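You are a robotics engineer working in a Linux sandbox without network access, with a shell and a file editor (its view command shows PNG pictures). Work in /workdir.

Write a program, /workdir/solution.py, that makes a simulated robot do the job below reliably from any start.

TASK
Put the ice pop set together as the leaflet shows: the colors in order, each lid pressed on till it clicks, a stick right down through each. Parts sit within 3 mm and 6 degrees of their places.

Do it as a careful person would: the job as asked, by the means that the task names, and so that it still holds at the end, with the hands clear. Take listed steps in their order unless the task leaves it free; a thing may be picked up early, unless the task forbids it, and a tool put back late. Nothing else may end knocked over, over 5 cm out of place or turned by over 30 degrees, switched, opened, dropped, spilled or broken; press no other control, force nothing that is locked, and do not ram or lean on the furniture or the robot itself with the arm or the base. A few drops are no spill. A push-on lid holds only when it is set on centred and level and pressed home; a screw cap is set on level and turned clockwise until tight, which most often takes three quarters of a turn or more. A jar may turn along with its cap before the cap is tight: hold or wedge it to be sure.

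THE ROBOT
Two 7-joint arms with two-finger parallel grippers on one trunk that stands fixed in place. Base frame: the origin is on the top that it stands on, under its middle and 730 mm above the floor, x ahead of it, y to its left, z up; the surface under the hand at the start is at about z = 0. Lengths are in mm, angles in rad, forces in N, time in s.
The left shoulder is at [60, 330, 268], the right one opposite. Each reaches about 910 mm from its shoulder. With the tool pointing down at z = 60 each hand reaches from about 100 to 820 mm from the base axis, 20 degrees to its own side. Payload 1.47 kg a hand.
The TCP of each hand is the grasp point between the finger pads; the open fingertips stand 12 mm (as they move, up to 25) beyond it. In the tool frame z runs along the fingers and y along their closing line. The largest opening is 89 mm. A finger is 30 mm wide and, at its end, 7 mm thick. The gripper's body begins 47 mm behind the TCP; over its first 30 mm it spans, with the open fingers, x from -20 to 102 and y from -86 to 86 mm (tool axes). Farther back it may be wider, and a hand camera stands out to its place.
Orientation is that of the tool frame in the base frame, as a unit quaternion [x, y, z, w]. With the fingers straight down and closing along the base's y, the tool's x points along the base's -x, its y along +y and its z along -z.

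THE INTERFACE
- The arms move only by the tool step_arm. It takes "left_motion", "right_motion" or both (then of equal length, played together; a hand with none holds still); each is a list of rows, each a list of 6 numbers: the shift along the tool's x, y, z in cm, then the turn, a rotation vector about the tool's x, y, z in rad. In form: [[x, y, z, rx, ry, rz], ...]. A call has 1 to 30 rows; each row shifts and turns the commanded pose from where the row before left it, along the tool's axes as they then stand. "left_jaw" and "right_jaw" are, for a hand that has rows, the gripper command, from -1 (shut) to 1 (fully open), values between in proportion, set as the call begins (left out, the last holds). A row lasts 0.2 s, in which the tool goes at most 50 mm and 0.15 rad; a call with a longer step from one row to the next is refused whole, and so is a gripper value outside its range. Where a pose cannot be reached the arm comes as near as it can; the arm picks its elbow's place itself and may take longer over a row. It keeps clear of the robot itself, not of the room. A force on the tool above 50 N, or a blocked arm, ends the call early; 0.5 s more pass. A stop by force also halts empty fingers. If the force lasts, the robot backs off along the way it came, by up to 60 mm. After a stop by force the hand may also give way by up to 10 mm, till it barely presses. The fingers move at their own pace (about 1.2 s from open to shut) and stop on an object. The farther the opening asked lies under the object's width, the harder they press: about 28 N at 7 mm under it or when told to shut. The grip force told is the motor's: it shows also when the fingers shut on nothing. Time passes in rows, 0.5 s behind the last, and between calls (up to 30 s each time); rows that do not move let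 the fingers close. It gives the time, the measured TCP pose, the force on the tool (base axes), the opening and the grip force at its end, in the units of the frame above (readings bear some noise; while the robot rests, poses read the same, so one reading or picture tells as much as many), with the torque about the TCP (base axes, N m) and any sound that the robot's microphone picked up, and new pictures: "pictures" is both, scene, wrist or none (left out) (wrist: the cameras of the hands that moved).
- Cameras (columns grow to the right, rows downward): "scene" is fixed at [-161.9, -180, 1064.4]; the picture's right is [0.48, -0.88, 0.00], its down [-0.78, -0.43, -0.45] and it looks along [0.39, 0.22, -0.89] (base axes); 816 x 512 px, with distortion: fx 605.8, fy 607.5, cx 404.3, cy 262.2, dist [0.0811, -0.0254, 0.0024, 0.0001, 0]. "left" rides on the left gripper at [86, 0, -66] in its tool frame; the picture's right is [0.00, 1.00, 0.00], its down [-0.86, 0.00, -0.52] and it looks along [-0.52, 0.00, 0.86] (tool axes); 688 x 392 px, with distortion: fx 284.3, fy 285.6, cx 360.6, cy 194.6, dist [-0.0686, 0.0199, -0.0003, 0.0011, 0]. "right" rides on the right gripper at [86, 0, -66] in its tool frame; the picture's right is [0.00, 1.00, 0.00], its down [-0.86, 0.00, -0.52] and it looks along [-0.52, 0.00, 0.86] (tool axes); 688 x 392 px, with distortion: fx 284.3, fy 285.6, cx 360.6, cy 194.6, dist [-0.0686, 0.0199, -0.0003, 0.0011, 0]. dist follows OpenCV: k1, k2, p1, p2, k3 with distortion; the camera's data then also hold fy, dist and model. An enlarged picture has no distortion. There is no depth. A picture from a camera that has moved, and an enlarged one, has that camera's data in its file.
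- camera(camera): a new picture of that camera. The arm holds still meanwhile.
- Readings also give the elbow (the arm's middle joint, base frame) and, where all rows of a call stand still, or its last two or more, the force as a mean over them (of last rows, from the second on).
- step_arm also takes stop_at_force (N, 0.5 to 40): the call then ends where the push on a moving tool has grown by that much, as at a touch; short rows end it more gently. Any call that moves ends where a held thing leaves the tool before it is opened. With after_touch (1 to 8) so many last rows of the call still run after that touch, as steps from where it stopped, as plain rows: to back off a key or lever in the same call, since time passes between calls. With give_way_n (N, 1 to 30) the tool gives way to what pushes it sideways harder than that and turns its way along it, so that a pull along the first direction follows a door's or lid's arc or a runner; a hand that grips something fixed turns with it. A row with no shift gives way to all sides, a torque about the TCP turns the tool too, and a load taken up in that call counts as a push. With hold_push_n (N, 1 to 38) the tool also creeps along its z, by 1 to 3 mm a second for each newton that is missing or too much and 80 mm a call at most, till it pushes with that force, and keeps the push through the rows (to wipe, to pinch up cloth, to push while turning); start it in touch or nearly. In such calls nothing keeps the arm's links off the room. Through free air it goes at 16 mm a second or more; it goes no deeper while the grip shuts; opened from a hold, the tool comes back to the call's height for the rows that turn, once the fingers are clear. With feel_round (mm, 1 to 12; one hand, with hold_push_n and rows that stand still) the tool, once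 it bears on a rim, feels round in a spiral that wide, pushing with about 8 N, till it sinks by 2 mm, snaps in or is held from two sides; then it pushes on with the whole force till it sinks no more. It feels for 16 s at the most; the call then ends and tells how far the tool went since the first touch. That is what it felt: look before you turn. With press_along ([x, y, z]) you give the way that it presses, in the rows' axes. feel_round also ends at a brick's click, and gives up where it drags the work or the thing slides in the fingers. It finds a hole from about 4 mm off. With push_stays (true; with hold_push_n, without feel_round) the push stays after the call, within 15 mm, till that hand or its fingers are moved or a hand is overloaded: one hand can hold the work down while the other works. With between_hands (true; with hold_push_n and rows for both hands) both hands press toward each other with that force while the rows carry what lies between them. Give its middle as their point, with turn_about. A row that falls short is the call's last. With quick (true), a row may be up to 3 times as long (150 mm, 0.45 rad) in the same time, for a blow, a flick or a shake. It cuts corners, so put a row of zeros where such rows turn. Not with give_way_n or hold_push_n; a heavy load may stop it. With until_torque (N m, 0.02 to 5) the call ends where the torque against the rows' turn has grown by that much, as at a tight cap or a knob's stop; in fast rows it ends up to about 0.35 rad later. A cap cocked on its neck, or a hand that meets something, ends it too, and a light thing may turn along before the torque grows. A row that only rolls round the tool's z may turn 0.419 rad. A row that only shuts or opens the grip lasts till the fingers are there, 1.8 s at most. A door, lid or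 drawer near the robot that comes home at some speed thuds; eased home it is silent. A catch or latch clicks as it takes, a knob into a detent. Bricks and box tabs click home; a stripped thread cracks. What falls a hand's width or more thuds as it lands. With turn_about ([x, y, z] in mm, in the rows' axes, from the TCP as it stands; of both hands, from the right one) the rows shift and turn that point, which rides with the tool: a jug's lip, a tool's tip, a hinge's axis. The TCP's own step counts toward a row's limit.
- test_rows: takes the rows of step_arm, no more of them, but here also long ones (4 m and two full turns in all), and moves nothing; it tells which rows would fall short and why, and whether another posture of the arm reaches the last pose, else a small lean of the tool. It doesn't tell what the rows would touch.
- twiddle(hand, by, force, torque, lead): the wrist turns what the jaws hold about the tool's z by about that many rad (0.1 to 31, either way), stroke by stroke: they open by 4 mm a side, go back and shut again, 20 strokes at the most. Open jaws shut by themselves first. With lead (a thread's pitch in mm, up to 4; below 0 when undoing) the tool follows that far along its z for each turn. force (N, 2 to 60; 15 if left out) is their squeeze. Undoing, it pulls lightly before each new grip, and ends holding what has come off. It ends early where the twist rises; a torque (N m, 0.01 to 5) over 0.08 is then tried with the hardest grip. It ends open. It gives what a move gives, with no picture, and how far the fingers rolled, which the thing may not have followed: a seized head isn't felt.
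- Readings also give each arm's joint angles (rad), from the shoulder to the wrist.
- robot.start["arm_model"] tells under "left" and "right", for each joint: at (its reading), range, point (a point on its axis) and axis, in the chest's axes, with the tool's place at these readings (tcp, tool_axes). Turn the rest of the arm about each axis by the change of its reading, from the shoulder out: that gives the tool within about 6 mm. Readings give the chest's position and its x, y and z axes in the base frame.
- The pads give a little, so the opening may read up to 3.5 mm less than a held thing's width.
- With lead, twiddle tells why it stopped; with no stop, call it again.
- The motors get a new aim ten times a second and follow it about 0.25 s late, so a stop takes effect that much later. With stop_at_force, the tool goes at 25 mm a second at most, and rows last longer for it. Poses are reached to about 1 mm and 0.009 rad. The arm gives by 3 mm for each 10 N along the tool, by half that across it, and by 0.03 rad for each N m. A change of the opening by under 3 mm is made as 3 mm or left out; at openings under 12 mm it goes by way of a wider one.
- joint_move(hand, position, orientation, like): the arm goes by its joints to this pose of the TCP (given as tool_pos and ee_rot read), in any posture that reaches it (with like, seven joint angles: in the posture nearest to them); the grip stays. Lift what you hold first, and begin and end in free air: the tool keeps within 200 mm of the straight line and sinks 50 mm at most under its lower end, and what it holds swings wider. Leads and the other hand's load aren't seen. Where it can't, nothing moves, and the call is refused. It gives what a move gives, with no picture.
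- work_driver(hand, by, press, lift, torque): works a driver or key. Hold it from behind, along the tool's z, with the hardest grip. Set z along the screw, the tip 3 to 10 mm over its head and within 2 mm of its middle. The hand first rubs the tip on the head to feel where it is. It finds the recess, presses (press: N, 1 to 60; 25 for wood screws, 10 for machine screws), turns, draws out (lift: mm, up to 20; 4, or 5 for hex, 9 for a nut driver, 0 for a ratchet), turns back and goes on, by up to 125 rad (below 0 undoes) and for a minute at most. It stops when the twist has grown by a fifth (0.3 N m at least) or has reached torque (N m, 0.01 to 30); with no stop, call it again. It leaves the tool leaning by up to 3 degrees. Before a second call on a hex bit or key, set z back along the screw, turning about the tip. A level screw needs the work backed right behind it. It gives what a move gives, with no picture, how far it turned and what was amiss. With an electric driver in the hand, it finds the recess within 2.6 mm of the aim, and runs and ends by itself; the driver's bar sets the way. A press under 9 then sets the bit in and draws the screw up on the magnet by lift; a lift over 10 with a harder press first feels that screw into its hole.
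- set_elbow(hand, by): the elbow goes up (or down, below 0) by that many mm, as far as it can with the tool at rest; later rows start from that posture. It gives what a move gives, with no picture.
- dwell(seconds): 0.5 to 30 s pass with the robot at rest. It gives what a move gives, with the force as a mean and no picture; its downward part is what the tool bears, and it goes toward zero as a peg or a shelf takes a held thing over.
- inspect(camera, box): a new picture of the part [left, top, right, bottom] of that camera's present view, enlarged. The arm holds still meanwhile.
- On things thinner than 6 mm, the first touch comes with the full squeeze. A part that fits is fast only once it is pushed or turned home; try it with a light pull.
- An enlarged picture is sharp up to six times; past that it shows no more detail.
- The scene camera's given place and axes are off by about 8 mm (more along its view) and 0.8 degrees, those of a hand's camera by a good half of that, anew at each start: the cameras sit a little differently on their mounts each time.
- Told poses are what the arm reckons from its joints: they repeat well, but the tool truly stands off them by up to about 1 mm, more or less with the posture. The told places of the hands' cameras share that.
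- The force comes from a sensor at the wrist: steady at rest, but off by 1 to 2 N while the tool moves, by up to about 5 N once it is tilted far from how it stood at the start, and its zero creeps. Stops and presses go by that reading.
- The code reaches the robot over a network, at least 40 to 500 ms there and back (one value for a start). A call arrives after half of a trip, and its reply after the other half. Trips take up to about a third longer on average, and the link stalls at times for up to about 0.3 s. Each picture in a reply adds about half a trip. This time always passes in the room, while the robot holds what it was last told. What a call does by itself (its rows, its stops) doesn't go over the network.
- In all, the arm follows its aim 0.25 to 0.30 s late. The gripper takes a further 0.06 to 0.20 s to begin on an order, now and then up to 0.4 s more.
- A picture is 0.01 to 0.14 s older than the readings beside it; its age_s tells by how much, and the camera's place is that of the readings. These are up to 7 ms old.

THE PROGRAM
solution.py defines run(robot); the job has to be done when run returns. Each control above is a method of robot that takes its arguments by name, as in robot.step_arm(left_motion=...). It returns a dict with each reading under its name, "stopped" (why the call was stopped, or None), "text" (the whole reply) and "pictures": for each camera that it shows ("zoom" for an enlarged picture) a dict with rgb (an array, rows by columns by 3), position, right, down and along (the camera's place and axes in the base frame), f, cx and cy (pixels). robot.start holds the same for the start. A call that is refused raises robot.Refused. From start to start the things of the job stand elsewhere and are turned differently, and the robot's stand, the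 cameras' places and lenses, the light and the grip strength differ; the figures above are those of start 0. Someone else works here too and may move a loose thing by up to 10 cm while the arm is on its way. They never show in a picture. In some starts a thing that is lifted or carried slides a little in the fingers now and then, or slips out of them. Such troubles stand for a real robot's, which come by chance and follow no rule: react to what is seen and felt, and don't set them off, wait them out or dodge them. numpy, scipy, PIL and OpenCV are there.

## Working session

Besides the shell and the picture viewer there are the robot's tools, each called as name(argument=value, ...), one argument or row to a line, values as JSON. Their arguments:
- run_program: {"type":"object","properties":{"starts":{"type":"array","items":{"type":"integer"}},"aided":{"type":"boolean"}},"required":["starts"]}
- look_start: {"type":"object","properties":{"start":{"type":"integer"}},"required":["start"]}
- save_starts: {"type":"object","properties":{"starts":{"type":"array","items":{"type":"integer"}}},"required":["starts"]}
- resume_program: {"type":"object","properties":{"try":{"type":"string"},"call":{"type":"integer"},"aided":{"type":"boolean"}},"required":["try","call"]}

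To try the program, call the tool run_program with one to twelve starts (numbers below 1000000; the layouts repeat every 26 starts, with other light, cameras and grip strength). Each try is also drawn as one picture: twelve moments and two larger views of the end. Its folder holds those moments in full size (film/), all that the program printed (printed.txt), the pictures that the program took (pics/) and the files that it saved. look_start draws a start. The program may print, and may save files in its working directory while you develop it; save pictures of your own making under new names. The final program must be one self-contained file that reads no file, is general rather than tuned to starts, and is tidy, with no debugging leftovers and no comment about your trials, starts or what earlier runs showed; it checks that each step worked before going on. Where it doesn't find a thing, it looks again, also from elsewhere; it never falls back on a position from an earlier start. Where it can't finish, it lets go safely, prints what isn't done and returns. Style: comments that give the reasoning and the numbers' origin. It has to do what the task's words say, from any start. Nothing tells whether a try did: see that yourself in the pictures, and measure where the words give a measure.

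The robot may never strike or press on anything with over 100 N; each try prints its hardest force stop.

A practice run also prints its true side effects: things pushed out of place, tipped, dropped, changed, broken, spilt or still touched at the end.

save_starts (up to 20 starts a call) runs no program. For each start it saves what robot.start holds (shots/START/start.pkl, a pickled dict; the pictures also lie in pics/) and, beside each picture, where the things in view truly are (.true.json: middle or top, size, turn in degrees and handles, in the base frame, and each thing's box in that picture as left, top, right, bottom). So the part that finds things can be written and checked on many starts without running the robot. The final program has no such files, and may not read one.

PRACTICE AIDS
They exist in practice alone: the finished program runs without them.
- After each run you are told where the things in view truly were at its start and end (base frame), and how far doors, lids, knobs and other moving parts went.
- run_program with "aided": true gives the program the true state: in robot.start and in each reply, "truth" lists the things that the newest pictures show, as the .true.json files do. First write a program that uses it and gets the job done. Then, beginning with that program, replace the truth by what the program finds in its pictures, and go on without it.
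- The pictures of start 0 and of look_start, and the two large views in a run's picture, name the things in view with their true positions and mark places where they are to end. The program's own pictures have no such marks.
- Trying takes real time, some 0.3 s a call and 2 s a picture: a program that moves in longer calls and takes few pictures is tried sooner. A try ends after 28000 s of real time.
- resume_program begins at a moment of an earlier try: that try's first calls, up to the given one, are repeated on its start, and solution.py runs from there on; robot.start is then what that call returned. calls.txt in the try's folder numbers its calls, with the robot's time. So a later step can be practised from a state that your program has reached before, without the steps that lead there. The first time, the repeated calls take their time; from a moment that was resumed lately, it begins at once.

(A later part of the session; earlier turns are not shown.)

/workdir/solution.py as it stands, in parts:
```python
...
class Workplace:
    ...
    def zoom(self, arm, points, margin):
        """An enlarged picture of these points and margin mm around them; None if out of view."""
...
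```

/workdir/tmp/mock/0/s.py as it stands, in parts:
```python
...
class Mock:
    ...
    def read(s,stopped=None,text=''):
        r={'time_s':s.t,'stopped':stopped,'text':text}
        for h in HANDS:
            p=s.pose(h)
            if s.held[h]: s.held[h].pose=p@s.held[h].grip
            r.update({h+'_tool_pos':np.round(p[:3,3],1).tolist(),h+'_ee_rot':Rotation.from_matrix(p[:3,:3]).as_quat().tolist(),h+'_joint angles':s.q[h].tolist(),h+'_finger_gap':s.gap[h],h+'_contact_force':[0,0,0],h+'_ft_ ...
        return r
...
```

View /workdir/tmp/end_a.png

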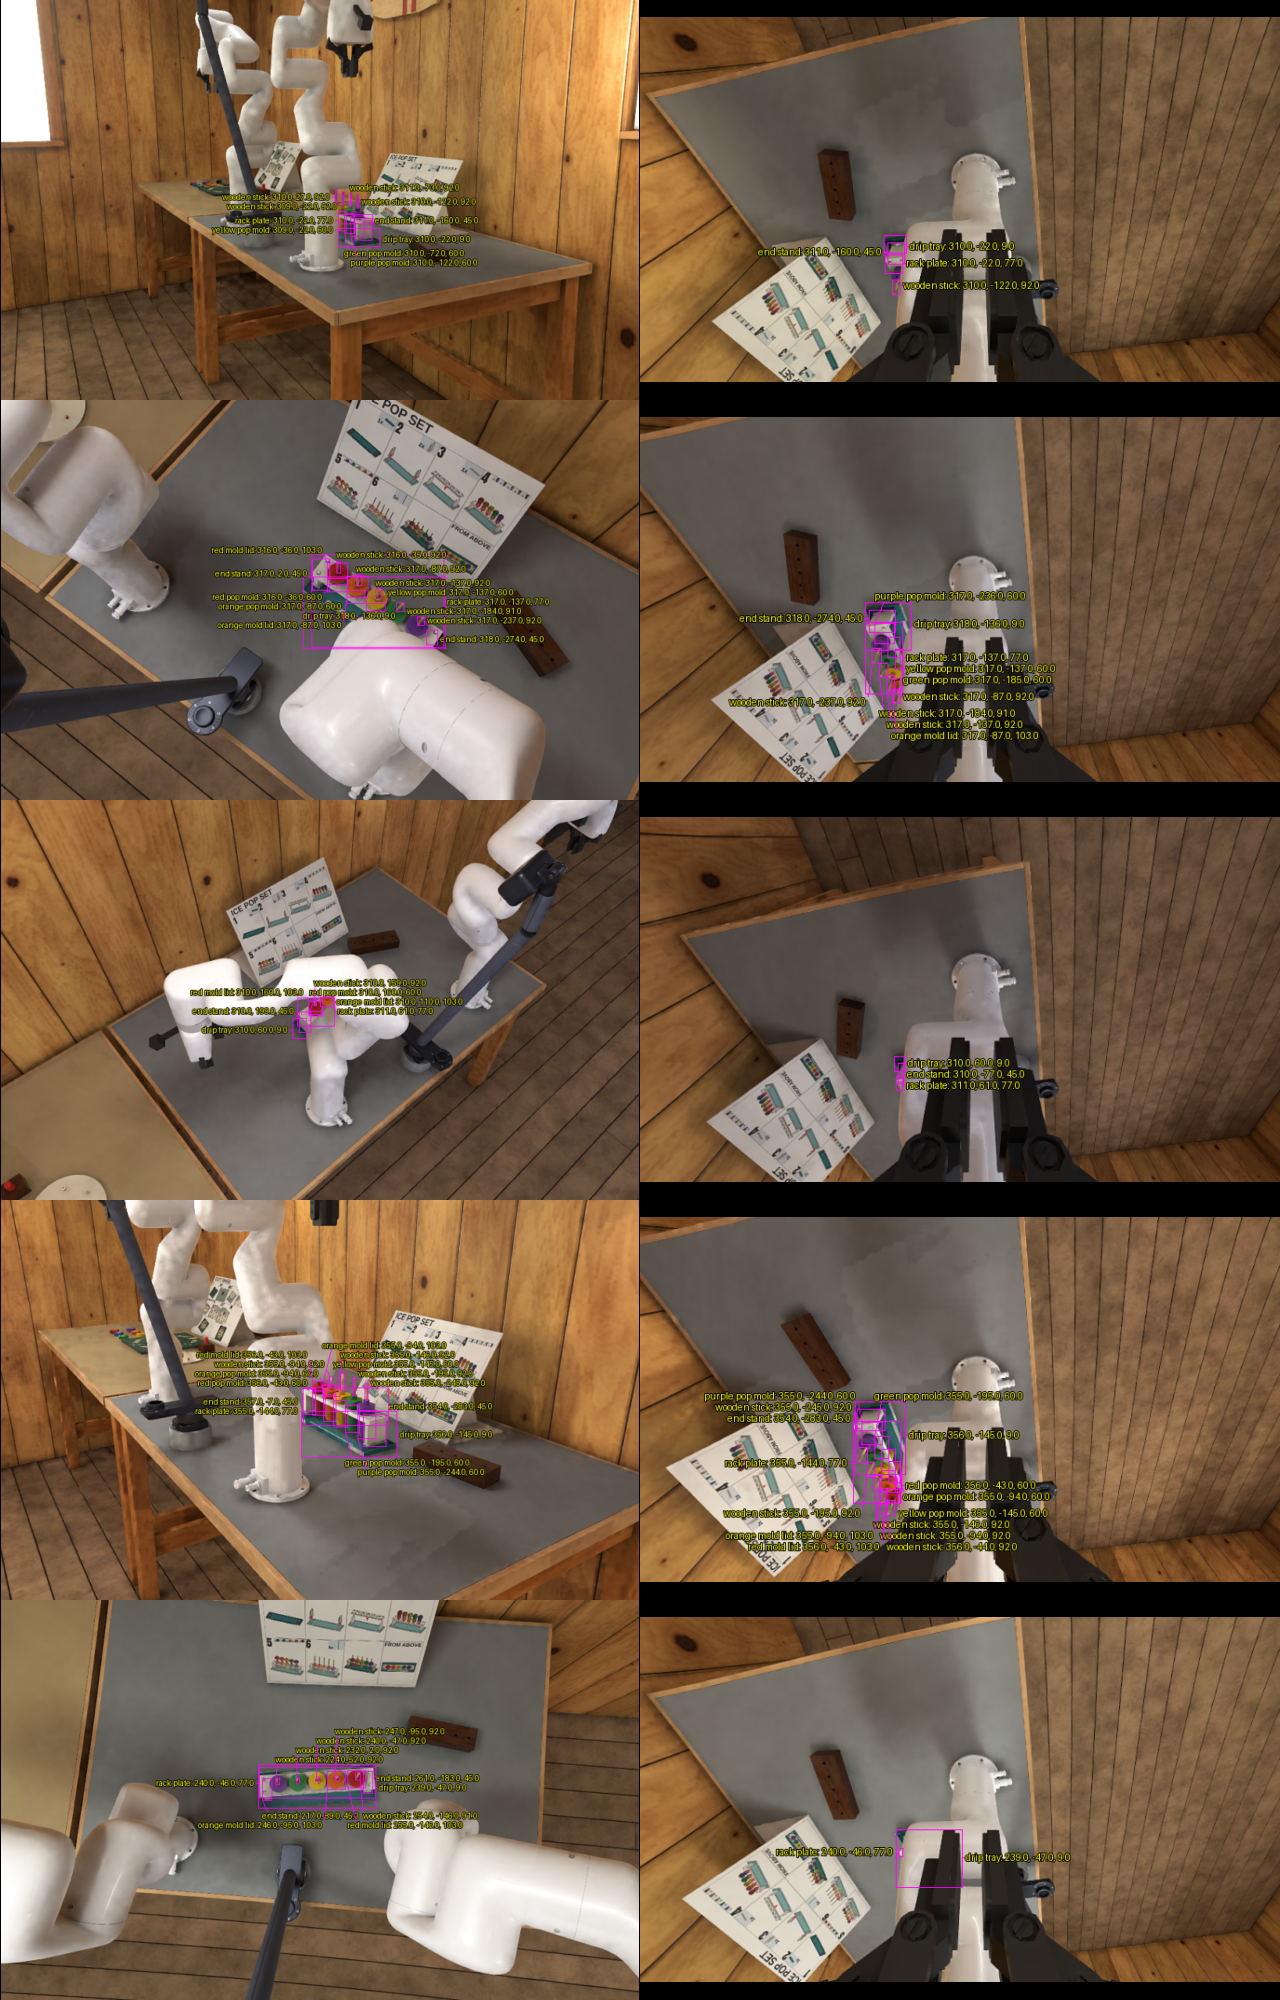

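View /workdir/tmp/end_b.png

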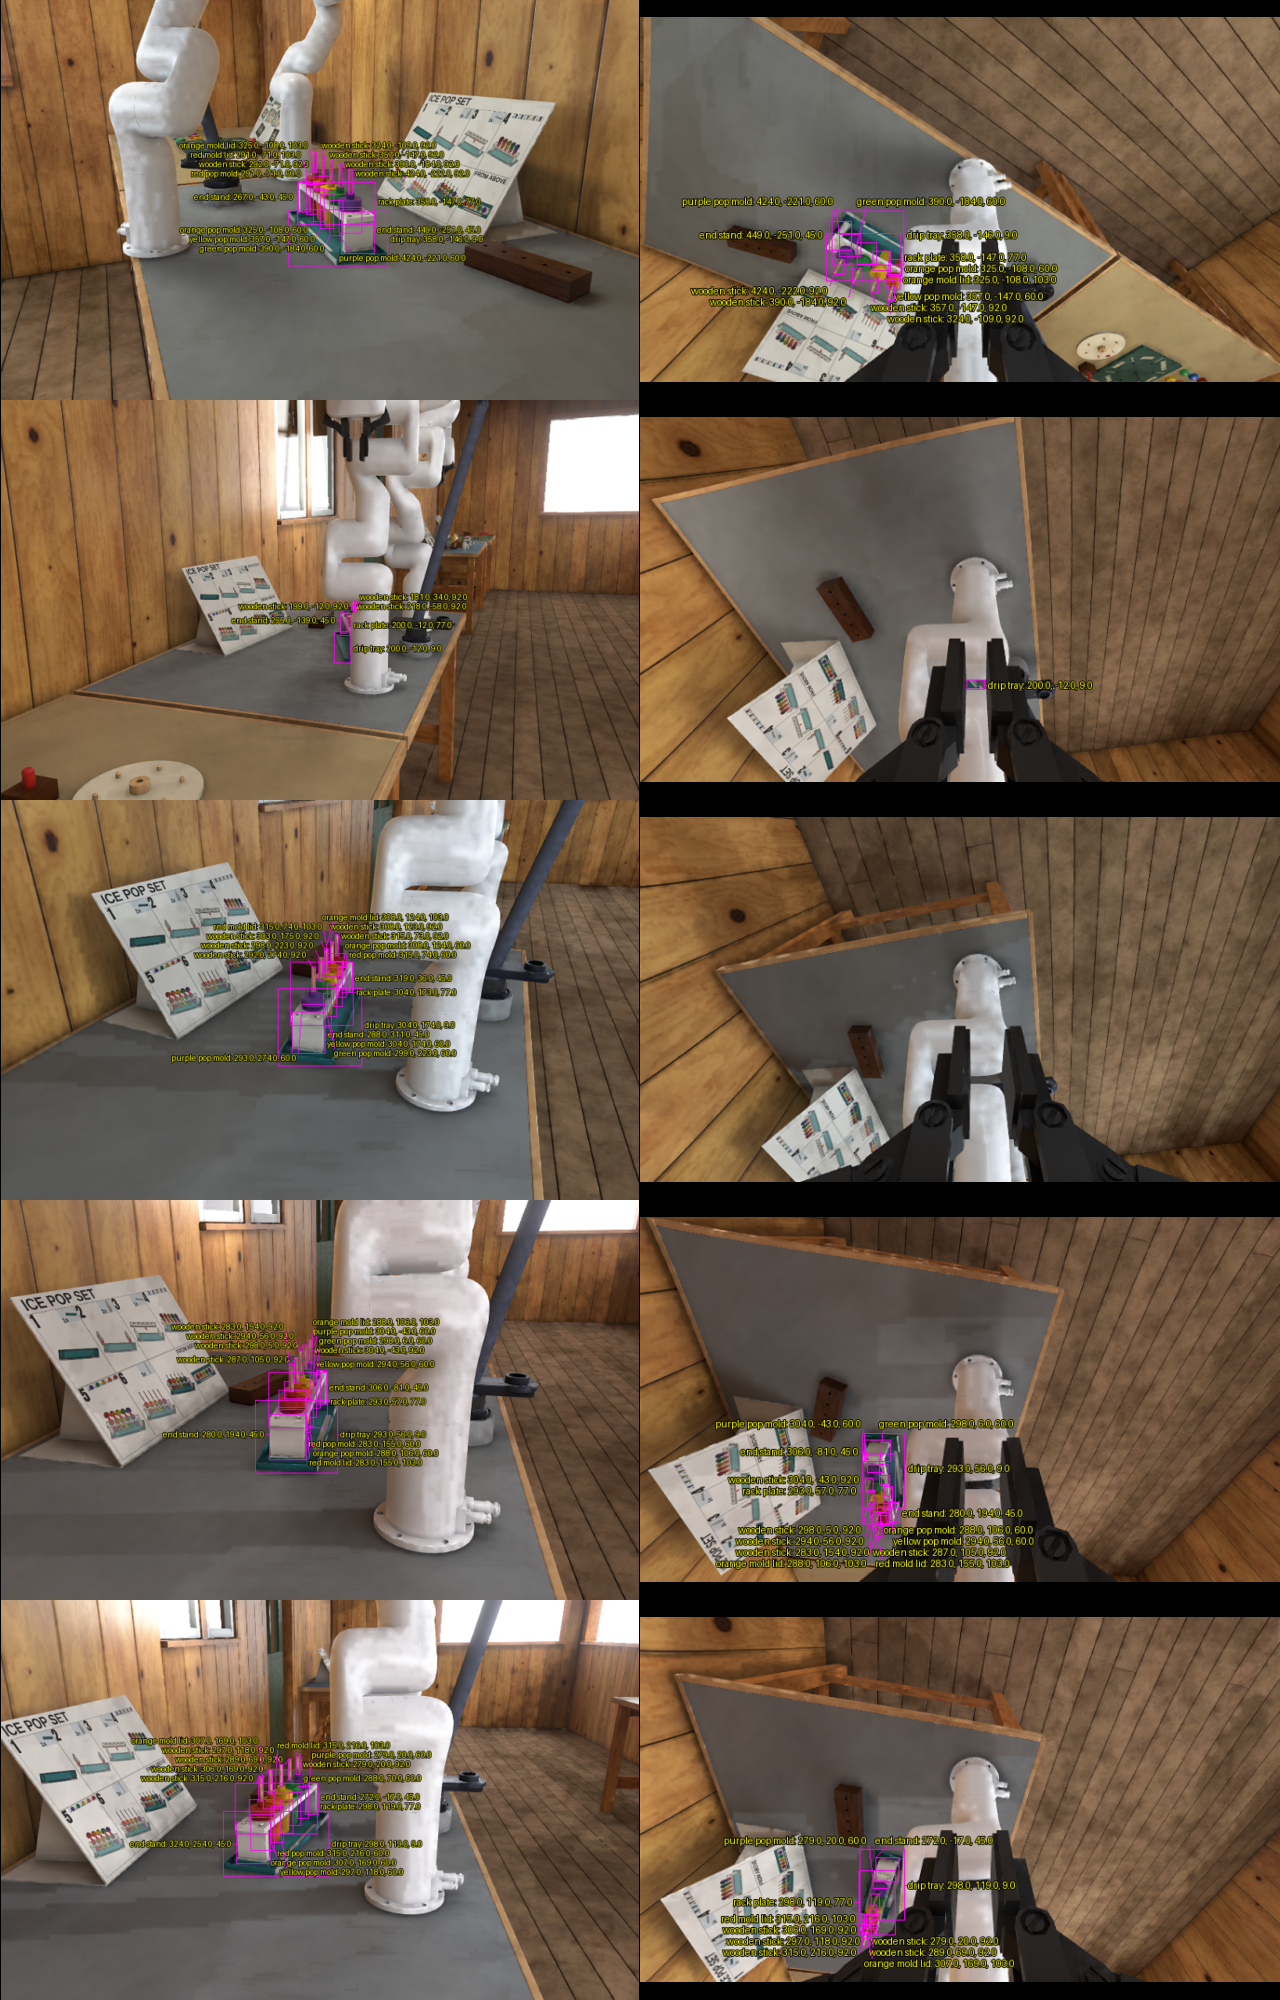

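```bash
cd /workdir; python - <<'E'
from PIL import Image, ImageDraw
import glob,re
o=Image.new('RGB',(688*2,392*5))
for i,k in enumerate(range(163,173)):
    f=sorted(glob.glob(f'runs/074_start{k}/pics/*zoom.png'),key=lambda p:int(re.findall(r'(\d+)_zoom',p)[0]))[-2]
    m=Image.open(f).convert('RGB'); m.thumbnail((688,392)); ImageDraw.Draw(m).text((5,5),f'{k} {f[-14:]}',fill='white'); o.paste(m,((i%2)*688,(i//2)*392))
o.save('tmp/end_c.png')
import ast,collections
src=open('solution.py').read(); T=ast.parse(src)
used=collections.Counter([n.id for n in ast.walk(T) if isinstance(n,ast.Name) and isinstance(n.ctx,ast.Load)]+[n.attr for n in ast.walk(T) if isinstance(n,ast.Attribute) and isinstance(n.ctx,ast.Load)])
defs=[n.name for n in ast.walk(T) if isinstance(n,(ast.FunctionDef,ast.ClassDef))]+[n.id for n in ast.walk(T) if isinstance(n,ast.Name) and isinstance(n.ctx,ast.Store)]+[n.attr for n in ast.walk(T) if isinstance(n,ast.Attribute) and isinstance(n.ctx,ast.Store)]+[(a.asname or a.name) for n in ast.walk(T) if isinstance(n,(ast.Import,ast.ImportFrom)) for a in n.names]
print('unused:',sorted({d for d in defs if not used[d]}))
E
cat runs/074_start*/printed.txt; cmp solution.py runs/074_start172/solution.py && echo "tested file == solution.py"
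```

```text
unused: ['_']
Recovering: the rack plate slipped out of the hand.
Recovering: the purple mold slipped out of the hand.
Recovering: the orange lid slipped out of the hand.
Recovering: the orange lid slipped out of the hand.
Recovering: the yellow lid slipped out of the hand.
Recovering: the red mold is not where it was.
Recovering: the stick slipped out of the hand.
Recovering: the left hand cannot get down to the stand.
Recovering: the red mold slipped out of the hand.
Recovering: the orange mold is not where it was.
tested file == solution.py
```

View /workdir/tmp/end_c.png

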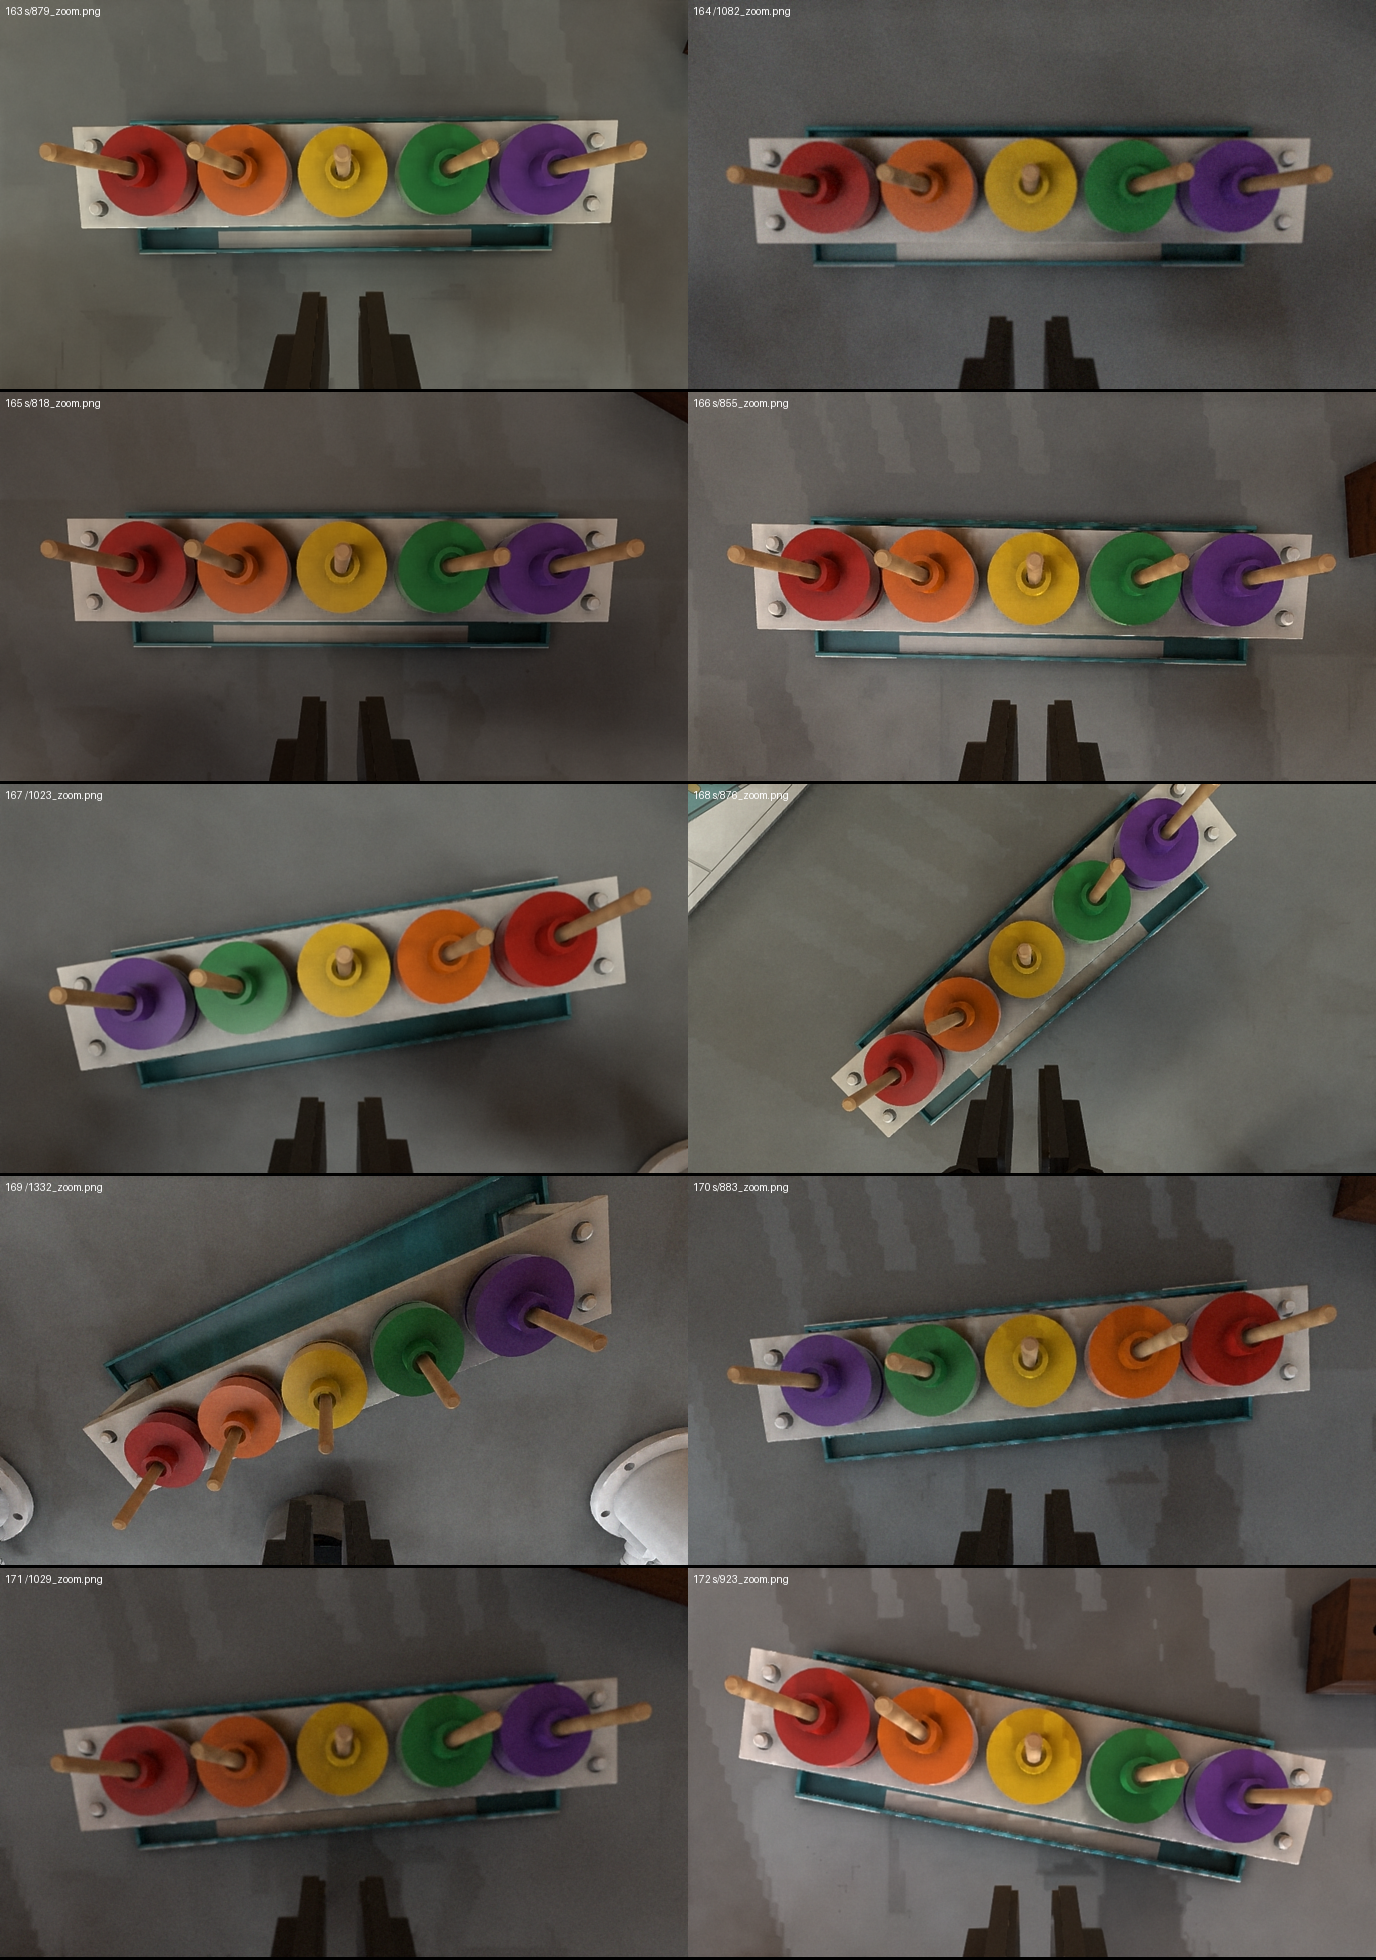

